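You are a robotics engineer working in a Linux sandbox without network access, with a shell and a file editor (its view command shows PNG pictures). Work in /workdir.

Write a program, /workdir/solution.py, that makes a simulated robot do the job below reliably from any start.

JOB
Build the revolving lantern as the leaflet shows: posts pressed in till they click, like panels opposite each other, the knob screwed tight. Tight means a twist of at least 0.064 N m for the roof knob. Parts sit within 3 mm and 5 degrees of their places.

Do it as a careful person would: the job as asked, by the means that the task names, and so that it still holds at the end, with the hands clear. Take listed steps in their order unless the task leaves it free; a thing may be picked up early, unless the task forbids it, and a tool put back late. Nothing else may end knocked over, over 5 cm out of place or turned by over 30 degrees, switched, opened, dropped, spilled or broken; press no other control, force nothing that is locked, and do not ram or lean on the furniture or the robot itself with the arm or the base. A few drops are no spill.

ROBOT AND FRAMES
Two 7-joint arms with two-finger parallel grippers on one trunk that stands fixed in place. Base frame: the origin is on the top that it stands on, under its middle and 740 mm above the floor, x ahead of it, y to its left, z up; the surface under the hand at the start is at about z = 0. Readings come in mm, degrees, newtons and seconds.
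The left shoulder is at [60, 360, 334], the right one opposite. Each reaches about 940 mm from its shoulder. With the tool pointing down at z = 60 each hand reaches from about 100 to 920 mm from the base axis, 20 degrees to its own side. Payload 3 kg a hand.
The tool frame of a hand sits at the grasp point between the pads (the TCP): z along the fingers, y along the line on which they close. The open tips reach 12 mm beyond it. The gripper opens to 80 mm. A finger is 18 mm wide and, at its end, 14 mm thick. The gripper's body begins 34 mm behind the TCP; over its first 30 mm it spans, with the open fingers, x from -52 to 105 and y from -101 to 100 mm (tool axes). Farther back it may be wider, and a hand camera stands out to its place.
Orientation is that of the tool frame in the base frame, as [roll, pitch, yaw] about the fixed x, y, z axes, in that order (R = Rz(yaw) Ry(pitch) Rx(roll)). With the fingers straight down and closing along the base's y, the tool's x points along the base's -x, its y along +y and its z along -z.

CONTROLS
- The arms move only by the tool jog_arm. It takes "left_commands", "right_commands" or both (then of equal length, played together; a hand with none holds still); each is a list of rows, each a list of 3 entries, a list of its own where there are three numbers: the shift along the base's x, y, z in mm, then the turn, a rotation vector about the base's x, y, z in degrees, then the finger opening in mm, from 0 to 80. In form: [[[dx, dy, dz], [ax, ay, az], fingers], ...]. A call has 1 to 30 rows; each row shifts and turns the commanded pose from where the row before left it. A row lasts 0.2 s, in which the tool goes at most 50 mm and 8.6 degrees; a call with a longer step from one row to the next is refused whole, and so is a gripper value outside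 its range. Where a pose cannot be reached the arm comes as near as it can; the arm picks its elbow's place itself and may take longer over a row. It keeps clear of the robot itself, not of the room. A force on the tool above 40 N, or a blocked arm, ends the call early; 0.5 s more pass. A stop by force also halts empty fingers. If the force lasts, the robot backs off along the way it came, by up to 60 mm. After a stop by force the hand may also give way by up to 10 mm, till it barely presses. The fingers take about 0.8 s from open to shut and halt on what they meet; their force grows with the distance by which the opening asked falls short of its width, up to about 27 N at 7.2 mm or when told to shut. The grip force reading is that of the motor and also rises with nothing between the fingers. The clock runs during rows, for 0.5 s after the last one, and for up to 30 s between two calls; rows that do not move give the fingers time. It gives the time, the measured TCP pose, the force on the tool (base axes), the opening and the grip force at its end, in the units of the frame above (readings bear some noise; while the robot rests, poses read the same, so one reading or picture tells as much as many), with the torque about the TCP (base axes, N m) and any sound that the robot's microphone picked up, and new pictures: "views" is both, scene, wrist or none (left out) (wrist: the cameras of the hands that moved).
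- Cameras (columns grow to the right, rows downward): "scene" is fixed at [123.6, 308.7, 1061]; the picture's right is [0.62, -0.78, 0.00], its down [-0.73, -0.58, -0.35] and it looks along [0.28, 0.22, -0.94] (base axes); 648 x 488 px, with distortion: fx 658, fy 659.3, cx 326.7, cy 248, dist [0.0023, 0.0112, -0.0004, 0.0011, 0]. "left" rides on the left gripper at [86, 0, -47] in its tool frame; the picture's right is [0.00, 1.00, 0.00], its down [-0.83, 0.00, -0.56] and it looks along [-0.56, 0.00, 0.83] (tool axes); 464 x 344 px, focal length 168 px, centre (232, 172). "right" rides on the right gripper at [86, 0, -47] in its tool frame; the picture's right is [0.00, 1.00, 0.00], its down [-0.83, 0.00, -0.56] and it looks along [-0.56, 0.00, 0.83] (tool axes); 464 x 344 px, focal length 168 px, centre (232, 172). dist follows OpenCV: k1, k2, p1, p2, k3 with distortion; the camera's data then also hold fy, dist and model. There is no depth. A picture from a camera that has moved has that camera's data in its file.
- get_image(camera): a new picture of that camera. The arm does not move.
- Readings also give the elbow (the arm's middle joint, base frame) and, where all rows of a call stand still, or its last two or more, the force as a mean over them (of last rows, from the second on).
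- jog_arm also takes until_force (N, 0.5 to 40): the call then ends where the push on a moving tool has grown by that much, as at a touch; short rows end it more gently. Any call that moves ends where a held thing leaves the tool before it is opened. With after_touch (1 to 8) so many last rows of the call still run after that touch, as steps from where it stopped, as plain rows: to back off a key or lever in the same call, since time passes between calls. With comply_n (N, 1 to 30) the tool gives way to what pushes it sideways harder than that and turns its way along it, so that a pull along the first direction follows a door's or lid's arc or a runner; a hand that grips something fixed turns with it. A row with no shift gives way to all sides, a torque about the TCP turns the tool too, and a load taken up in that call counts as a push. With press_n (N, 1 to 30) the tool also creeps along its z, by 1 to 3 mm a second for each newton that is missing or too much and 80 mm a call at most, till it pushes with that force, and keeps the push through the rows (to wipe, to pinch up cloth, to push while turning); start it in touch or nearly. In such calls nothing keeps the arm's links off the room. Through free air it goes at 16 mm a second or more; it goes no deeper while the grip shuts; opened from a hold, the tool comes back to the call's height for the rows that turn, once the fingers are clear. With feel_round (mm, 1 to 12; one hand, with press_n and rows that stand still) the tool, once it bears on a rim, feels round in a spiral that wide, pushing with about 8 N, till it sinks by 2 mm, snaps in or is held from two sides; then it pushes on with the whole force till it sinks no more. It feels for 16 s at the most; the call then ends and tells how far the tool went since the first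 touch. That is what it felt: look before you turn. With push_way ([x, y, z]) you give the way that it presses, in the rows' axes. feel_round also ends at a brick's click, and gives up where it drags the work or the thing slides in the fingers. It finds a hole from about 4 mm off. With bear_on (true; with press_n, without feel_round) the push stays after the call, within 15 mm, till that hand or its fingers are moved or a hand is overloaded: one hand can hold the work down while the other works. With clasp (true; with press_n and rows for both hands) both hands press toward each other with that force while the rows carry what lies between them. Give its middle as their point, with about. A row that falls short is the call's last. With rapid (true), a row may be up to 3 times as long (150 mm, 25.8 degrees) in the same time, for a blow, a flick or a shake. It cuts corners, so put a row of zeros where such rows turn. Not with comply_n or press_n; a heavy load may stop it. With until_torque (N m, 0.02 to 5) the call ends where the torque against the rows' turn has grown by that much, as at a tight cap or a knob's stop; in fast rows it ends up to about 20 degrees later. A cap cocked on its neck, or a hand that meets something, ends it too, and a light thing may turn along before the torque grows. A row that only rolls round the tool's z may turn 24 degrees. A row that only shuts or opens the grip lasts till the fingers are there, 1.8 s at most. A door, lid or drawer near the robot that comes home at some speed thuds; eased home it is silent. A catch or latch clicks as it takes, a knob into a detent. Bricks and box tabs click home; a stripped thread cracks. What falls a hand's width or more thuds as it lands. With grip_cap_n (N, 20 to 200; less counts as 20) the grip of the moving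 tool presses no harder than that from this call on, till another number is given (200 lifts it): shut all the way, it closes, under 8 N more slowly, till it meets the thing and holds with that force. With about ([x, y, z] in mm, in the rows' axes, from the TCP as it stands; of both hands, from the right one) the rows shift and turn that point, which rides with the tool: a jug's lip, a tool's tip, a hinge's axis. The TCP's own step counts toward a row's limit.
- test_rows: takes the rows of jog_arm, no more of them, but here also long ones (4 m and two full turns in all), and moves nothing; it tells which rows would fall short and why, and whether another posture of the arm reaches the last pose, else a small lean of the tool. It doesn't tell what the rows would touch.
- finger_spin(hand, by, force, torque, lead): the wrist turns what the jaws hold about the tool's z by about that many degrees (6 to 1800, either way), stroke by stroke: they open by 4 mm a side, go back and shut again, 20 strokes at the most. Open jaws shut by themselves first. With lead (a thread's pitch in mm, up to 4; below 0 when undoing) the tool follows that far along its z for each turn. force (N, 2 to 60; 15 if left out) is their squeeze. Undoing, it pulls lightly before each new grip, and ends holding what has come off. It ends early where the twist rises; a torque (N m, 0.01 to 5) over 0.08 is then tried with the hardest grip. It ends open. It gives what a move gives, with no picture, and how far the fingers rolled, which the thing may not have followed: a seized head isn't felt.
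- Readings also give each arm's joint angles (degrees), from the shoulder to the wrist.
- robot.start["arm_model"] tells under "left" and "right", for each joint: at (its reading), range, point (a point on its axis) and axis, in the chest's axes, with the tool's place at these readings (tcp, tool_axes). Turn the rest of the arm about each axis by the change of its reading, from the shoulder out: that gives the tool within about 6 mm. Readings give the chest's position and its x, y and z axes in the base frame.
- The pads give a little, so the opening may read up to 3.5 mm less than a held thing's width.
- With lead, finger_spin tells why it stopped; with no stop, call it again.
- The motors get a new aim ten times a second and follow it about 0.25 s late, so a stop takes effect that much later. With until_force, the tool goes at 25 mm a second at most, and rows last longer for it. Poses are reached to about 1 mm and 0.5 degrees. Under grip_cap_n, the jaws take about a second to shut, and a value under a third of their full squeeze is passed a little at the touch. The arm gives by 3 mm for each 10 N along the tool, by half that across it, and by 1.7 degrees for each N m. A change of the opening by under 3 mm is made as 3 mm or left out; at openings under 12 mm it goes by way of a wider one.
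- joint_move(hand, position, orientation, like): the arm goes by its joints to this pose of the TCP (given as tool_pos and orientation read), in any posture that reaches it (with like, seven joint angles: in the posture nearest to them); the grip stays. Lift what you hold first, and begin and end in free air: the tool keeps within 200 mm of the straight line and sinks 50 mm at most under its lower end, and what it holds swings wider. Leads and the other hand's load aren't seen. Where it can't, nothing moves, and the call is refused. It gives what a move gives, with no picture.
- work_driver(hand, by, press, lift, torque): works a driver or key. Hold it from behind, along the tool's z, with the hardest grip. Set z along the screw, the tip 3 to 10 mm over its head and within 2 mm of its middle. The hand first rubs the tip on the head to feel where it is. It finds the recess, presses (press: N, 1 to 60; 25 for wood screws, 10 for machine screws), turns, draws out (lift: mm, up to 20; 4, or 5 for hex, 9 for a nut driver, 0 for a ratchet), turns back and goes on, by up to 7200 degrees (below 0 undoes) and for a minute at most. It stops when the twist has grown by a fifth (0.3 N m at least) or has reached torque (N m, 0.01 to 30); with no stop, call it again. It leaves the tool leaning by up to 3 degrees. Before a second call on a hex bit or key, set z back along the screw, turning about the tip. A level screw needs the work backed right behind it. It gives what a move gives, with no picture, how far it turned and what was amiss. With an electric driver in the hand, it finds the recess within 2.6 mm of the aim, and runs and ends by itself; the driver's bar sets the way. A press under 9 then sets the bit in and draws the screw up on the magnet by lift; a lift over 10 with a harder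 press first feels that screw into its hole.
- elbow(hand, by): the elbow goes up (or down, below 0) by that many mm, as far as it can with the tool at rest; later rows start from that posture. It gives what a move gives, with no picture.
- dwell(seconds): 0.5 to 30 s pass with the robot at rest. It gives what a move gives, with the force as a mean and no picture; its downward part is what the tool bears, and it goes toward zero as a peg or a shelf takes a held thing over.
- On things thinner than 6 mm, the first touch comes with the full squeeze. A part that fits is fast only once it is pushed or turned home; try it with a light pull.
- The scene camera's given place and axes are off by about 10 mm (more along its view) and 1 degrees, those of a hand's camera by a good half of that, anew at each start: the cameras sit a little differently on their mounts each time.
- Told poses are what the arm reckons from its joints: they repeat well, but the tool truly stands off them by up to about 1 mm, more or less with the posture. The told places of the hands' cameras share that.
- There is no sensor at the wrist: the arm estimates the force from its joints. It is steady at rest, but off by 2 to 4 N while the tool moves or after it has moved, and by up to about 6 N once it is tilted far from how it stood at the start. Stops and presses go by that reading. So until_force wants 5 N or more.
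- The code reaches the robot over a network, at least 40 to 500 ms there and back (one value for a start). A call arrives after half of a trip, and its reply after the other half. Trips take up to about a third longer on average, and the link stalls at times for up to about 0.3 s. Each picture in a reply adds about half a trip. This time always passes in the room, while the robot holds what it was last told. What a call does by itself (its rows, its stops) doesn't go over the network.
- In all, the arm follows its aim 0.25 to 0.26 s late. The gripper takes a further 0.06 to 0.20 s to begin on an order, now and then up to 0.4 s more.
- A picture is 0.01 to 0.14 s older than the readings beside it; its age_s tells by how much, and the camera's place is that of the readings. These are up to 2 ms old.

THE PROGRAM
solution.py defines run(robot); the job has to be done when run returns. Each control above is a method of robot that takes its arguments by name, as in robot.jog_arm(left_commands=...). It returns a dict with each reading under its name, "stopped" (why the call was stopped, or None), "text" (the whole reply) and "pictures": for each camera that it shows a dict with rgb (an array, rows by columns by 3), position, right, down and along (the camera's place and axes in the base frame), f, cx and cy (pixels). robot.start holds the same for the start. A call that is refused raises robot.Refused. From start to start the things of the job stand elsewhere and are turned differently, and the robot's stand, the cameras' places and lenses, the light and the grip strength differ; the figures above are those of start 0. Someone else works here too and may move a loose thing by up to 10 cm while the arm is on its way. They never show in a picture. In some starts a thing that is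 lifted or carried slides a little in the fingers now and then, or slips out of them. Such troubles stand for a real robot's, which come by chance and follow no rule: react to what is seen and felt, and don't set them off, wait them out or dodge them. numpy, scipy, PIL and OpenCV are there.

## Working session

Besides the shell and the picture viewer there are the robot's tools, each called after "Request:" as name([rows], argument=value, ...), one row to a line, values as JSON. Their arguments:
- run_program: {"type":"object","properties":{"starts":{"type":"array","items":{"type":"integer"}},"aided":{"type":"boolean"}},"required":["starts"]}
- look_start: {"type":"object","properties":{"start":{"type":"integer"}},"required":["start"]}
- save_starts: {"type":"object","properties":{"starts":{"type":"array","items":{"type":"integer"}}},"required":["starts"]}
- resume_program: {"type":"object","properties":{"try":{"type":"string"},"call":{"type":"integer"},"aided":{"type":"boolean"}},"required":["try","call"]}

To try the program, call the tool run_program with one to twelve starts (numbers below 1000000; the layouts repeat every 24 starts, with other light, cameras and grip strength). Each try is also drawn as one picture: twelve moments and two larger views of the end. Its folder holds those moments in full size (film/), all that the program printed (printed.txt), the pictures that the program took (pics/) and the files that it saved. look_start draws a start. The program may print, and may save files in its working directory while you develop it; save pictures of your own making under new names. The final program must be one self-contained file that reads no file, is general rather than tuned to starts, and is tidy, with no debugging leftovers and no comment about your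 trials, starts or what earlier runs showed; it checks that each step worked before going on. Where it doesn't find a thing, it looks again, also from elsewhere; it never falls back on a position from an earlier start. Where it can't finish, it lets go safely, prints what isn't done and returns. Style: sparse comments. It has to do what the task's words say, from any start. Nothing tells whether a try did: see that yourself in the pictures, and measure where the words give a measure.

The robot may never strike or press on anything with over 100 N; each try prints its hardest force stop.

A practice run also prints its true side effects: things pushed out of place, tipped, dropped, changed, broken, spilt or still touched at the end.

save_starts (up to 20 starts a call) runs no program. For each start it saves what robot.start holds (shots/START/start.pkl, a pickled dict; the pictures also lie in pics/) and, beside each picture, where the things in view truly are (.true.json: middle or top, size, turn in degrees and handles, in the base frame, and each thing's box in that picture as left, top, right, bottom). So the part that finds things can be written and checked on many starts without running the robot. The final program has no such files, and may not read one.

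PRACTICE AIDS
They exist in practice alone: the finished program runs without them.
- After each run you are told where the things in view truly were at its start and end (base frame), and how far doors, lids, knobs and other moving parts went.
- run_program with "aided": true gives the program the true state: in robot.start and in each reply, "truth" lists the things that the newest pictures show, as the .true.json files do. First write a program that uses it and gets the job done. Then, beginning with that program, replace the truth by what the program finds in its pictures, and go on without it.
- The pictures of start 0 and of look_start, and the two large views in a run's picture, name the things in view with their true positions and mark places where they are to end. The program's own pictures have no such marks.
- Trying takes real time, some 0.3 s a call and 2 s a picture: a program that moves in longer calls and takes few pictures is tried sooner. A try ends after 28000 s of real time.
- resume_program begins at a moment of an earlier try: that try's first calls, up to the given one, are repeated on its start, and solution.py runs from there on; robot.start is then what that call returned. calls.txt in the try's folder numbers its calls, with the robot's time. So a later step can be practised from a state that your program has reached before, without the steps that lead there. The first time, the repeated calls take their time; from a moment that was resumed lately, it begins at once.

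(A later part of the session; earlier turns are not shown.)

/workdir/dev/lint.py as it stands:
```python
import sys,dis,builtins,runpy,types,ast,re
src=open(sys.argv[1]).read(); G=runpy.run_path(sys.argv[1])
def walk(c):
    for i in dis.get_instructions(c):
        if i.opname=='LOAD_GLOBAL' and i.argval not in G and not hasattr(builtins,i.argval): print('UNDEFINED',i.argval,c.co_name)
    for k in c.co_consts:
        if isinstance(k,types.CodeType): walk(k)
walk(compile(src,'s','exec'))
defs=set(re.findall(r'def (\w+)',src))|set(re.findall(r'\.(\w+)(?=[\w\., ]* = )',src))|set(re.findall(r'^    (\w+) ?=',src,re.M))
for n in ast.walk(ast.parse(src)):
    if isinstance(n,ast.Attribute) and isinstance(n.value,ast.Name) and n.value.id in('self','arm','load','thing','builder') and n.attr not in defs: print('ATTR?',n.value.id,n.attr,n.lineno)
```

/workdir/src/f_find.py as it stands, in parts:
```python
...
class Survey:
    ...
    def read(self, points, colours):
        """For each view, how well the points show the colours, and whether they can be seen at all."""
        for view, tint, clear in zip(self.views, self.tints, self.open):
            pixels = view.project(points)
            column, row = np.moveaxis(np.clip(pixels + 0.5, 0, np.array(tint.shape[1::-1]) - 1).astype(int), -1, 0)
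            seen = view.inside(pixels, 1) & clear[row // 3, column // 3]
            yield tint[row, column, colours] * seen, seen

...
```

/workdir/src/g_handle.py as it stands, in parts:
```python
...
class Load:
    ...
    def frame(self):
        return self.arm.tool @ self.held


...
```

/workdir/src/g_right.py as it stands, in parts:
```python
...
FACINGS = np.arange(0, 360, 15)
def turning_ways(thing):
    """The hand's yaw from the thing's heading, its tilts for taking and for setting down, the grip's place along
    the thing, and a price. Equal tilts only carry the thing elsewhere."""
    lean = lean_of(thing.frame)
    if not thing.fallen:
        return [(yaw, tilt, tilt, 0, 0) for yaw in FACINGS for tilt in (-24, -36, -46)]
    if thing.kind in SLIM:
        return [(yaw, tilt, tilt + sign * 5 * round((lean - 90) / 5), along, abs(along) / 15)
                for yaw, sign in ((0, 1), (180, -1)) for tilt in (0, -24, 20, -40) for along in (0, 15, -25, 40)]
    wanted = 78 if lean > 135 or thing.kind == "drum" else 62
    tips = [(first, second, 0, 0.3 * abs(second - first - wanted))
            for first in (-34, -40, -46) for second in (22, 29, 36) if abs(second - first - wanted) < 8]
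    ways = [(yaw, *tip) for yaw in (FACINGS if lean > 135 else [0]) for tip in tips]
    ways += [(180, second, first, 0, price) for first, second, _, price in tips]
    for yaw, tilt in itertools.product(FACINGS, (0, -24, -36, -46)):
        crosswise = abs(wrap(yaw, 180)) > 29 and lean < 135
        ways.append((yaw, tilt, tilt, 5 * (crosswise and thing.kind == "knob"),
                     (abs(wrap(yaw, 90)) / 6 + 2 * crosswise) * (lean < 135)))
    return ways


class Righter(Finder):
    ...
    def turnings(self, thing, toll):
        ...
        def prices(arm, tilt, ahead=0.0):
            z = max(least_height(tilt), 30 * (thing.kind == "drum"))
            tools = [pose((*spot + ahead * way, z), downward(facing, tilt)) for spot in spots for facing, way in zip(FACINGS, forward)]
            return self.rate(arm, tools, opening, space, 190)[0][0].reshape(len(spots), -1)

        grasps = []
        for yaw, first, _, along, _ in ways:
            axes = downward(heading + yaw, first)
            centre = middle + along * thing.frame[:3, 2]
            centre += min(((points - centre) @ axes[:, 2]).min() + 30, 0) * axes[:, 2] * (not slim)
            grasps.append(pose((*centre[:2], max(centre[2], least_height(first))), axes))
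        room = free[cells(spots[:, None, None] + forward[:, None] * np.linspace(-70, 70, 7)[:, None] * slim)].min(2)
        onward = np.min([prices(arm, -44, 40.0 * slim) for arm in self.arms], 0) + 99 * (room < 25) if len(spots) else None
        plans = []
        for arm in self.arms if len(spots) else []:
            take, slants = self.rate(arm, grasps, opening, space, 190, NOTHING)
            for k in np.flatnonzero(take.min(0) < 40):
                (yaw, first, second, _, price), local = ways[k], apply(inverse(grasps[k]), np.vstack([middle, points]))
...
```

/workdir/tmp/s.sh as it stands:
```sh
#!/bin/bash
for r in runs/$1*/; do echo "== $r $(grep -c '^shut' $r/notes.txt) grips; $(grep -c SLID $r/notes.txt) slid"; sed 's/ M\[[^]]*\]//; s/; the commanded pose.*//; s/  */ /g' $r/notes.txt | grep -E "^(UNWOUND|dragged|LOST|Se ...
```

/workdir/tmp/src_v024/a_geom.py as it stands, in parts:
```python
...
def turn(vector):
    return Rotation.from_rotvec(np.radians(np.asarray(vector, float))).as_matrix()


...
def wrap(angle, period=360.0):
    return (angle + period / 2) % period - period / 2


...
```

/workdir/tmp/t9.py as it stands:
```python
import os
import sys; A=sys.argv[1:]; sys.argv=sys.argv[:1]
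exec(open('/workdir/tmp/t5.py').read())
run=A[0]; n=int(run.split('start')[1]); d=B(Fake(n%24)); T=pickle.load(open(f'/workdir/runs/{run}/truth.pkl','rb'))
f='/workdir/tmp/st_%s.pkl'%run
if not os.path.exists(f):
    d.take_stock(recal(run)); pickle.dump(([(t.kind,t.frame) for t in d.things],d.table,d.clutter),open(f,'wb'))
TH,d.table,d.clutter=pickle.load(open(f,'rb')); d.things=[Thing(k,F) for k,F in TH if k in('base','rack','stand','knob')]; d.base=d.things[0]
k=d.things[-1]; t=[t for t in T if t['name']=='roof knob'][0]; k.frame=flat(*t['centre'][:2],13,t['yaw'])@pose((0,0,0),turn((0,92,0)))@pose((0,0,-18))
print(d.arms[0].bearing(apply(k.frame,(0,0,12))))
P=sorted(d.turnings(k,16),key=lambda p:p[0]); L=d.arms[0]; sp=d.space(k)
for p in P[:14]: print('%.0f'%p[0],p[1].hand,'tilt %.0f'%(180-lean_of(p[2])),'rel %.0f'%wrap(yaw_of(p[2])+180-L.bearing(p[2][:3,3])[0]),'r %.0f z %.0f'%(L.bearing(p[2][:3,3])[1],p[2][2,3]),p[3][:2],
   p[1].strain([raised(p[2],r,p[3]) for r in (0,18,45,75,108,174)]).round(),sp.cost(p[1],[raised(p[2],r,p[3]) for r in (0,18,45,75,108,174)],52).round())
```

```bash
cd /workdir; python3 - <<'E'
def sub(f,a,b,n=1):
    s=open(f).read(); assert s.count(a)>=1,(f,a); assert n!=1 or s.count(a)==1,(f,a,s.count(a)); open(f,'w').write(s.replace(a,b))
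sub('src/g_right.py',"for yaw, tilt in itertools.product(FACINGS, (0, -24, -36, -46)):","for yaw, tilt in itertools.product(FACINGS, (0, -24, -36, -46, -50)):")
sub('src/g_right.py',"(abs(wrap(yaw, 90)) / 6 + 2 * crosswise) * (lean < 135)))","(abs(wrap(yaw, 90)) / 6 + 2 * crosswise) * (lean < 135) + 2 * (tilt < -46)))")
sub('src/g_right.py',"for tilt in (-24, -36, -46)]","for tilt in (-24, -36, -46, -50)]")
sub('src/g_right.py',"""            centre = middle + along * thing.frame[:3, 2]
""","""            centre = middle + along * thing.frame[:3, 2] + turn((0, 0, heading + yaw)) @ (0.7 * max(-42 - first, 0), 0, 0)
""")
E
sed -i "s/'ATTR?',n.value.id/'ATTR?',n.value.id/; s/and n.attr not in defs/and n.attr not in defs and not n.attr.isupper()/" dev/lint.py; python3 tmp/t9.py 026_start31 | head -9; ./mk e9
```

```text
(np.float64(31.265929370667553), np.float64(124.4016889491598))
29 left tilt 50 rel 30 r 126 z 21 [0.74 0.51] [2. 3. 1. 0. 0. 0.] [2. 0. 0. 0. 0. 0.]
29 left tilt 50 rel 30 r 126 z 21 [-0.15  0.89] [2. 3. 2. 1. 0. 0.] [2. 0. 0. 0. 0. 0.]
29 left tilt 50 rel 30 r 126 z 21 [ 0.78 -0.46] [2. 3. 3. 3. 3. 3.] [2. 0. 0. 0. 0. 0.]
29 left tilt 50 rel -40 r 129 z 21 [0.78 0.44] [2. 3. 2. 1. 0. 0.] [2. 1. 0. 0. 0. 0.]
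29 left tilt 50 rel -40 r 129 z 21 [ 0.73 -0.52] [2. 3. 2. 1. 0. 0.] [2. 1. 0. 0. 0. 0.]
29 left tilt 46 rel -40 r 127 z 16 [0.78 0.46] [4. 5. 3. 2. 0. 0.] [2. 1. 0. 0. 0. 0.]
29 left tilt 46 rel -40 r 127 z 16 [ 0.74 -0.51] [4. 5. 4. 2. 1. 1.] [2. 1. 0. 0. 0. 0.]
30 left tilt 46 rel 31 r 124 z 16 [0.75 0.5 ] [5. 6. 3. 1. 0. 0.] [2. 0. 0. 0. 0. 0.]
```

Request:
run_program(starts=[31,45,46,24,36,37], aided=true)

```text
start 31: the program ran to its end; ended at 1457 s after 767 calls; force stops 0; side effects: none; picture: runs/028_start31/film.png
truly, at the start (base frame, mm): lantern base middle [182.0, 47.0, 11.0], turned -151.0 degrees; red lantern panel middle [346.0, 468.0, 59.0], turned -73.0 degrees; yellow lantern panel middle [422.0, 492.0, 59.0], turned -73.0 degrees; red lantern panel middle [384.0, 480.0, 59.0], turned -73.0 degrees; yellow lantern panel middle [461.0, 503.0, 59.0], turned -73.0 degrees; round lamp middle [523.0, 404.0, 12.0], turned 99.0 degrees; brass spindle middle [240.0, 360.0, 56.0], turned -90.0 degrees; picture drum middle [380.0, -59.0, 29.0], turned -116.0 degrees; top frame middle [256.0, 245.0, 6.0], turned -93.0 degrees; lantern roof middle [423.0, 164.0, 36.0], turned 79.0 degrees; grooved post middle [420.0, 360.0, 75.0], turned -90.0 degrees; grooved post middle [375.0, 360.0, 75.0], turned -90.0 degrees; grooved post middle [330.0, 360.0, 75.0], turned -90.0 degrees; grooved post middle [285.0, 360.0, 75.0], turned -90.0 degrees; roof knob middle [161.0, 427.0, 13.0], turned 155.0 degrees; lantern leaflet middle [631.0, 136.0, 133.0], turned -93.0 degrees
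truly, at the end (base frame, mm): lantern base middle [225.0, -22.0, 11.0], turned -153.0 degrees; red lantern panel middle [274.0, 2.0, 76.0], turned -63.0 degrees; top frame middle [225.0, -22.0, 138.0], turned 116.0 degrees; lantern roof middle [225.0, -22.0, 172.0], turned 117.0 degrees; grooved post middle [298.0, -46.0, 78.0], turned -153.0 degrees; grooved post middle [249.0, 50.0, 78.0], turned -153.0 degrees; roof knob middle [225.0, -22.0, 215.0], turned 92.0 degrees; steel gear middle [340.0, -705.0, 9.0], turned -81.0 degrees; steel gear middle [245.0, -705.0, 9.0], turned -90.0 degrees; bridge plate middle [305.0, -610.0, 6.0], turned 0.0 degrees; end cap middle [465.0, -570.0, 8.0], turned -90.0 degrees

start 45: the program ran to its end; ended at 1554 s after 764 calls; force stops 0; side effects: none; picture: runs/028_start45/film.png
truly, at the start (base frame, mm): lantern base middle [186.0, -118.0, 11.0], turned -65.0 degrees; red lantern panel middle [386.0, 380.0, 59.0], turned -86.0 degrees; yellow lantern panel middle [466.0, 386.0, 59.0], turned -86.0 degrees; red lantern panel middle [426.0, 383.0, 59.0], turned -86.0 degrees; yellow lantern panel middle [506.0, 389.0, 59.0], turned -86.0 degrees; round lamp middle [268.0, 403.0, 12.0], turned -110.0 degrees; brass spindle middle [263.0, 254.0, 56.0], turned -81.0 degrees; picture drum middle [437.0, -153.0, 29.0], turned 96.0 degrees; top frame middle [245.0, 82.0, 6.0], turned 174.0 degrees; lantern roof middle [410.0, 83.0, 36.0], turned -96.0 degrees; grooved post middle [441.0, 283.0, 75.0], turned -81.0 degrees; grooved post middle [396.0, 275.0, 75.0], turned -81.0 degrees; grooved post middle [352.0, 268.0, 75.0], turned -81.0 degrees; grooved post middle [308.0, 261.0, 75.0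], turned -81.0 degrees; roof knob middle [149.0, 275.0, 13.0], turned 72.0 degrees; lantern leaflet middle [609.0, 38.0, 133.0], turned -90.0 degrees
truly, at the end (base frame, mm): lantern base middle [184.0, -120.0, 11.0], turned -66.0 degrees; red lantern panel middle [162.0, -71.0, 76.0], turned -156.0 degrees; yellow lantern panel middle [135.0, -142.0, 76.0], turned -65.0 degrees; top frame middle [184.0, -121.0, 138.0], turned 114.0 degrees; lantern roof middle [184.0, -121.0, 172.0], turned -155.0 degrees; grooved post middle [157.0, -192.0, 78.0], turned 114.0 degrees; grooved post middle [113.0, -93.0, 78.0], turned 115.0 degrees; grooved post middle [256.0, -147.0, 78.0], turned -156.0 degrees; grooved post middle [211.0, -49.0, 78.0], turned 114.0 degrees; roof knob middle [184.0, -121.0, 215.0], turned 124.0 degrees; steel gear middle [340.0, -805.0, 9.0], turned -81.0 degrees; steel gear middle [245.0, -805.0, 9.0], turned -90.0 degrees; bridge plate middle [305.0, -710.0, 6.0], turned 0.0 degrees; mill bed middle [301.0, -535.0, 84.0], turned -90.0 degrees; end cap middle [465.0, -670.0, 8.0], turned -90.0 degrees; mill crank middle [480.0, -533.0, 31.0], turned -90.0 degrees

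start 46: the program ran to its end; ended at 193 s after 125 calls; force stops 0; side effects: none; picture: runs/028_start46/film.png
truly, at the start (base frame, mm): lantern base middle [199.0, -163.0, 11.0], turned -6.0 degrees; red lantern panel middle [445.0, 248.0, 59.0], turned -77.0 degrees; yellow lantern panel middle [523.0, 266.0, 59.0], turned -77.0 degrees; red lantern panel middle [484.0, 257.0, 59.0], turned -77.0 degrees; yellow lantern panel middle [562.0, 274.0, 59.0], turned -77.0 degrees; round lamp middle [294.0, 300.0, 12.0], turned -159.0 degrees; brass spindle middle [162.0, 234.0, 56.0], turned -93.0 degrees; picture drum middle [481.0, -171.0, 29.0], turned 165.0 degrees; top frame middle [179.0, 65.0, 6.0], turned -37.0 degrees; lantern roof middle [430.0, 28.0, 36.0], turned -91.0 degrees; grooved post middle [342.0, 225.0, 75.0], turned -93.0 degrees; grooved post middle [297.0, 228.0, 75.0], turned -93.0 degrees; grooved post middle [252.0, 230.0, 75.0], turned -93.0 degrees; grooved post middle [207.0, 232.0, 75.0], turned -93.0 degrees; roof knob middle [226.0, 323.0, 13.0], turned -6.0 degrees; lantern leaflet middle [644.0, -36.0, 133.0], turned -93.0 degrees
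truly, at the end (base frame, mm): lantern base middle [196.0, -166.0, 11.0], turned -6.0 degrees; round lamp middle [197.0, -166.0, 26.0], turned 96.0 degrees; brass spindle middle [162.0, 234.0, 56.0], turned -93.0 degrees; picture drum middle [481.0, -171.0, 29.0], turned 165.0 degrees; top frame middle [179.0, 65.0, 6.0], turned -37.0 degrees; lantern roof middle [430.0, 28.0, 36.0], turned -91.0 degrees; grooved post middle [252.0, 230.0, 75.0], turned -93.0 degrees; grooved post middle [207.0, 232.0, 75.0], turned -93.0 degrees; roof knob middle [226.0, 323.0, 13.0], turned -6.0 degrees; bronze bush middle [235.0, -300.0, 11.0], turned -90.0 degrees; bronze bush middle [305.0, -300.0, 11.0], turned -90.0 degrees; ringed roller middle [255.0, -395.0, 70.0], turned -90.0 degrees; fluted roller middle [345.0, -395.0, 81.0], turned -90.0 degrees; juice strainer middle [390.0, -300.0, 13.0], turned -90.0 degrees; bridge plate middle [305.0, -760.0, 6.0], turned 0.0 degrees; steel gear middle [340.0, -855.0, 9.0], turned -81.0 degrees

start 24: the program ran to its end; ended at 845 s after 399 calls; force stops 0; side effects: none; picture: runs/028_start24/film.png
truly, at the start (base frame, mm): lantern base middle [344.0, 285.0, 11.0], turned -150.0 degrees; red lantern panel middle [450.0, 713.0, 59.0], turned -71.0 degrees; yellow lantern panel middle [526.0, 739.0, 59.0], turned -71.0 degrees; red lantern panel middle [488.0, 726.0, 59.0], turned -71.0 degrees; yellow lantern panel middle [564.0, 752.0, 59.0], turned -71.0 degrees; round lamp middle [315.0, 811.0, 12.0], turned -50.0 degrees; brass spindle middle [162.0, 666.0, 56.0], turned -85.0 degrees; picture drum middle [491.0, 307.0, 29.0], turned 103.0 degrees; top frame middle [219.0, 514.0,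 6.0], turned 68.0 degrees; lantern roof middle [443.0, 513.0, 36.0], turned -94.0 degrees; grooved post middle [342.0, 680.0, 75.0], turned -85.0 degrees; grooved post middle [297.0, 677.0, 75.0], turned -85.0 degrees; grooved post middle [252.0, 673.0, 75.0], turned -85.0 degrees; grooved post middle [207.0, 669.0, 75.0], turned -85.0 degrees; roof knob middle [259.0, 748.0, 13.0], turned 168.0 degrees; mill leaflet middle [649.0, -135.0, 133.0], turned -90.0 degrees
truly, at the end (base frame, mm): lantern base middle [419.0, 275.0, 11.0], turned -150.0 degrees; red lantern panel middle [447.0, 229.0, 76.0], turned -149.0 degrees; yellow lantern panel middle [466.0, 303.0, 76.0], turned -59.0 degrees; red lantern panel middle [391.0, 322.0, 76.0], turned 30.0 degrees; yellow lantern panel middle [373.0, 248.0, 76.0], turned -59.0 degrees; round lamp middle [419.0, 276.0, 26.0], turned -149.0 degrees; picture drum middle [420.0, 276.0, 87.0], turned -99.0 degrees; top frame middle [198.0, 527.0, 6.0], turned 71.0 degrees; lantern roof middle [443.0, 513.0, 36.0], turned -94.0 degrees; grooved post middle [345.0, 295.0, 78.0], turned -149.0 degrees; grooved post middle [438.0, 349.0, 78.0], turned -149.0 degrees; grooved post middle [400.0, 201.0, 78.0], turned -60.0 degrees; grooved post middle [493.0, 256.0, 78.0], turned -59.0 degrees; roof knob middle [259.0, 748.0, 13.0], turned 168.0 degrees

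start 36: the program ran to its end; ended at 968 s after 444 calls; force stops 0; side effects: none; picture: runs/028_start36/film.png
truly, at the start (base frame, mm): lantern base middle [250.0, 197.0, 11.0], turned 64.0 degrees; red lantern panel middle [440.0, 653.0, 59.0], turned -91.0 degrees; yellow lantern panel middle [520.0, 651.0, 59.0], turned -91.0 degrees; red lantern panel middle [480.0, 652.0, 59.0], turned -91.0 degrees; yellow lantern panel middle [560.0, 651.0, 59.0], turned -91.0 degrees; round lamp middle [226.0, 638.0, 12.0], turned 11.0 degrees; brass spindle middle [251.0, 565.0, 56.0], turned -91.0 degrees; picture drum middle [441.0, 248.0, 29.0], turned 118.0 degrees; top frame middle [254.0, 424.0, 6.0], turned 27.0 degrees; lantern roof middle [445.0, 411.0, 36.0], turned -87.0 degrees; grooved post middle [431.0, 561.0, 75.0], turned -91.0 degrees; grooved post middle [386.0, 562.0, 75.0], turned -91.0 degrees; grooved post middle [341.0, 563.0, 75.0], turned -91.0 degrees; grooved post middle [296.0, 564.0, 75.0], turned -91.0 degrees; roof knob middle [111.0, 644.0, 13.0], turned 170.0 degrees; feed guide middle [421.0, -45.0, 46.0], turned -90.0 degrees
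truly, at the end (base frame, mm): lantern base middle [407.0, 181.0, 11.0], turned 64.0 degrees; red lantern panel middle [431.0, 230.0, 76.0], turned -26.0 degrees; yellow lantern panel middle [456.0, 158.0, 76.0], turned -116.0 degrees; red lantern panel middle [384.0, 132.0, 76.0], turned -26.0 degrees; yellow lantern panel middle [362.0, 200.0, 149.0], turned -98.0 degrees; round lamp middle [408.0, 181.0, 26.0], turned -124.0 degrees; brass spindle middle [410.0, 182.0, 72.0], turned 39.0 degrees; picture drum middle [412.0, 182.0, 87.0], turned -67.0 degrees; top frame middle [254.0, 424.0, 6.0], turned 27.0 degrees; lantern roof middle [445.0, 411.0, 36.0], turned -87.0 degrees; grooved post middle [382.0, 253.0, 78.0], turned -116.0 degrees; grooved post middle [335.0, 156.0, 78.0], turned -115.0 degrees; grooved post middle [479.0, 206.0, 78.0], turned 154.0 degrees; grooved post middle [432.0, 109.0, 78.0], turned -116.0 degrees; roof knob middle [111.0, 644.0, 13.0], turned 170.0 degrees; steel gear middle [340.0, -505.0, 9.0], turned -81.0 degrees

start 37: the program ran to its end; ended at 1202 s after 2403 calls; force stops 0; side effects: none; picture: runs/028_start37/film.png
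truly, at the start (base frame, mm): lantern base middle [182.0, -108.0, 11.0], turned 111.0 degrees; red lantern panel middle [387.0, 376.0, 59.0], turned -80.0 degrees; yellow lantern panel middle [466.0, 390.0, 59.0], turned -80.0 degrees; red lantern panel middle [426.0, 383.0, 59.0], turned -80.0 degrees; yellow lantern panel middle [505.0, 397.0, 59.0], turned -80.0 degrees; round lamp middle [31.0, 231.0, 12.0], turned 92.0 degrees; brass spindle middle [314.0, 247.0, 56.0], turned -85.0 degrees; picture drum middle [351.0, -106.0, 29.0], turned 103.0 degrees; top frame middle [261.0, 85.0, 6.0], turned -72.0 degrees; lantern roof middle [447.0, 39.0, 36.0], turned 73.0 degrees; grooved post middle [493.0, 263.0, 75.0], turned -85.0 degrees; grooved post middle [448.0, 259.0, 75.0], turned -85.0 degrees; grooved post middle [404.0, 255.0, 75.0], turned -85.0 degrees; grooved post middle [359.0, 251.0, 75.0], turned -85.0 degrees; roof knob middle [204.0, 417.0, 13.0], turned -137.0 degrees; lantern leaflet middle [649.0, 45.0, 133.0], turned -90.0 degrees
truly, at the end (base frame, mm): lantern base middle [182.0, -108.0, 11.0], turned 111.0 degrees; red lantern panel middle [387.0, 376.0, 59.0], turned -80.0 degrees; yellow lantern panel middle [466.0, 390.0, 59.0], turned -80.0 degrees; red lantern panel middle [426.0, 383.0, 59.0], turned -80.0 degrees; yellow lantern panel middle [505.0, 397.0, 59.0], turned -80.0 degrees; round lamp middle [31.0, 231.0, 12.0], turned 92.0 degrees; brass spindle middle [314.0, 247.0, 56.0], turned -85.0 degrees; picture drum middle [351.0, -106.0, 29.0], turned 103.0 degrees; top frame middle [261.0, 85.0, 6.0], turned -72.0 degrees; lantern roof middle [447.0, 39.0, 36.0], turned 73.0 degrees; grooved post middle [493.0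, 263.0, 75.0], turned -85.0 degrees; grooved post middle [448.0, 259.0, 75.0], turned -85.0 degrees; grooved post middle [404.0, 255.0, 75.0], turned -85.0 degrees; grooved post middle [359.0, 251.0, 75.0], turned -85.0 degrees; roof knob middle [204.0, 417.0, 13.0], turned -137.0 degrees; steel gear middle [340.0, -805.0, 9.0], turned -81.0 degrees
```

```bash
cd /workdir; tmp/s.sh 028 130 | grep -v "^knob"
```

```text
== runs/028_start24/ 13 grips; 1 slid
 OFF roof knob 9
dragged [420. 276.] l t377 [494.3 256.8 117.1] F[-0.4 0.1 -4.4] gap 17.9/34 
found base [418.78 276.34 -0.07] 0.00
<run_path>.Failed: the base is not to be found
doubts []
== runs/028_start31/ 17 grips; 1 slid
MISS spindle 17.20
MISS spindle 17.66
MISS spindle 17.73
UNWOUND right 3.42 [ 70. -14. 2. 126. 0. 79. -0.] r t337 [187.7 61.1 379.9] F[ 0.9 -1.7 0.3] gap 17.1/0 
dragged [228. -24.] r t468 [248.2 51.1 122.1] F[0.1 0.7 0.4] gap 18.0/24 
UNWOUND right 3.05 [ 63. -12. 2. 124. 0. 79. -0.] r t480 [248.3 49.6 380.5] F[ 0.7 -1.7 1.3] gap 31.9/0 
found knob [160.92 426.99 12.79] 91.99
UNWOUND left 1.62 [ 33. -14. 1. 126. 0. 79. -0.] l t1065 [425.3 114.8 379.9] F[ 1.2 -1.6 -0.9] gap 31.9/0 
found knob [366.66 139.69 12.82] 91.99
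found knob [395.9 134.64 18. ] 0.00
Setback: the knob could not be reached: the knob is not where it was
found knob [306.75 147.74 18. ] 0.00
DONE
doubts []
== runs/028_start36/ 13 grips; 0 slid
Setback: the lamp could not be reached: the lamp is not where it was
found lamp [158.55 587.77 12. ] 0.00
dragged [408. 180.] l t442 [434. 108.5 123.2] F[-1.2 -0.9 -3.4] gap 17.9/25 
MISS post 13.75
LOST panel l t754 [522.1 650.6 143.9] F[ 1.6 -0.1 -0.6] gap 0.0/20 stopped in row 7 (left hand): the held thing left the tool
Setback: the panel is not in the fingers
found panel [517.47 650.28 5.25] 2.72
LOST panel l t862 [358.6 204.2 289.6] F[ 2. -0.9 -0.7] gap 0.0/19 stopped in row 14 (left hand): the held thing left the tool
Setback: the panel is not in the fingers
found panel [358.88 203.95 0. ] 0.00
<run_path>.Failed: the panel is not to be found
doubts []
== runs/028_start37/ 0 grips; 0 slid
Setback: there is no way to bring the lamp to its place
found lamp [ 29.83 231.94 12. ] 0.00
UNWOUND left 3.30 [-145. -8. -5. 118. -0. 79. 0.] l t296 [-356.1 599.2 380. ] F[-0.4 0.3 -2.1] gap 79.6/0 
Setback: there is no way to bring the lamp to its place
found lamp [ 29.87 231.72 12. ] 0.00
Setback: there is no way to bring the lamp to its place
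found lamp [ 30.03 231.65 12. ] 0.00
Setback: there is no way to bring the lamp to its place
found lamp [ 29.89 231.89 12. ] 0.00
UNWOUND left 3.29 [-145. -8. -5. 118. -1. 79. 1.] l t719 [-355.2 601. 380.2] F[ 0.4 -0.4 0.2] gap 79.6/0 
Setback: there is no way to bring the lamp to its place
found lamp [ 30.02 231.83 12. ] 0.00
UNWOUND left 3.90 [-144. -7. -6. 118. -0. 79. 1.] l t866 [-356.3 599. 379.4] F[1.8 0.9 0. ] gap 79.6/0 
Setback: there is no way to bring the lamp to its place
found lamp [ 29.8 232.09 12. ] 0.00
Setback: there is no way to bring the lamp to its place
found lamp [ 29.89 232.04 12. ] 0.00
UNWOUND left 3.80 [-144. -7. -6. 118. -1. 80. 0.] l t1141 [-355.7 600.3 380.2] F[-0.3 1.6 0.5] gap 79.6/0 
Setback: there is no way to bring the lamp to its place
<run_path>.Failed: the lamp could not be fitted: there is no way to bring the lamp to its place
doubts []
== runs/028_start45/ 20 grips; 2 slid
 OFF grooved post 4
LOST lamp l t180 [272.5 404. 50.3] F[ 0.2 -1.5 -0.4] gap 7.4/0 head pan, tilt: [3.7, 65.0] | stopped in row 5 (left hand): the hel
Setback: the lamp is not in the fingers
found lamp [271.77 398.98 12. ] 0.00
LOST frame r t952 [191.3 89.1 99.7] F[ 0.3 -1.2 -0.5] gap 0.0/25 head pan, tilt: [3.7, 65.0] | stopped in row 3 (right hand): the 
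Setback: the frame is not in the fingers
found frame [244.83 78.67 -0. ] 0.00
found knob [149.59 273.82 12.82] 91.99
found knob [287.41 97.78 12.79] 92.01
UNWOUND left 3.37 [-145. -7. -5. 118. -0. 80. 0.] l t1188 [-355.8 600.3 379.9] F[ 0.9 -0.7 4.6] gap 80.0/0 head pan, tilt: [3.7, 6
LOST knob r t1211 [287.4 92.5 127.2] F[ 1.5 0.4 -0.9] gap 0.0/23 head pan, tilt: [3.7, 65.0] | stopped in row 4 (right hand): the 
Setback: the knob is not in the fingers
found knob [287.3 97.13 12.75] 92.01
found knob [301.69 86.62 18. ] 0.00
DONE
doubts []
== runs/028_start46/ 1 grips; 0 slid
UNWOUND left 2.16 [ 59. 1. 18. 108. -0. 80. 0.] l t89 [ 184.1 -156. 380.2] F[-0.5 -1.2 0.3] gap 80.0/0 
JOINT MOVE left hand would fall short: row 1, 3 (row 1: the arm would meet the other arm; short by 33.0 mm and 0.0 degrees; anothe
<run_path>.Failed: the left hand has no way to [-356. 600. 420.]
JOINT MOVE left hand would fall short: row 1, 3 (row 1: the arm would meet the other arm; short by 32.0 mm and 0.0 degrees; anothe
doubts ['the left hand may not be clear: the left hand has no way to [-356. 600. 420.]']
```

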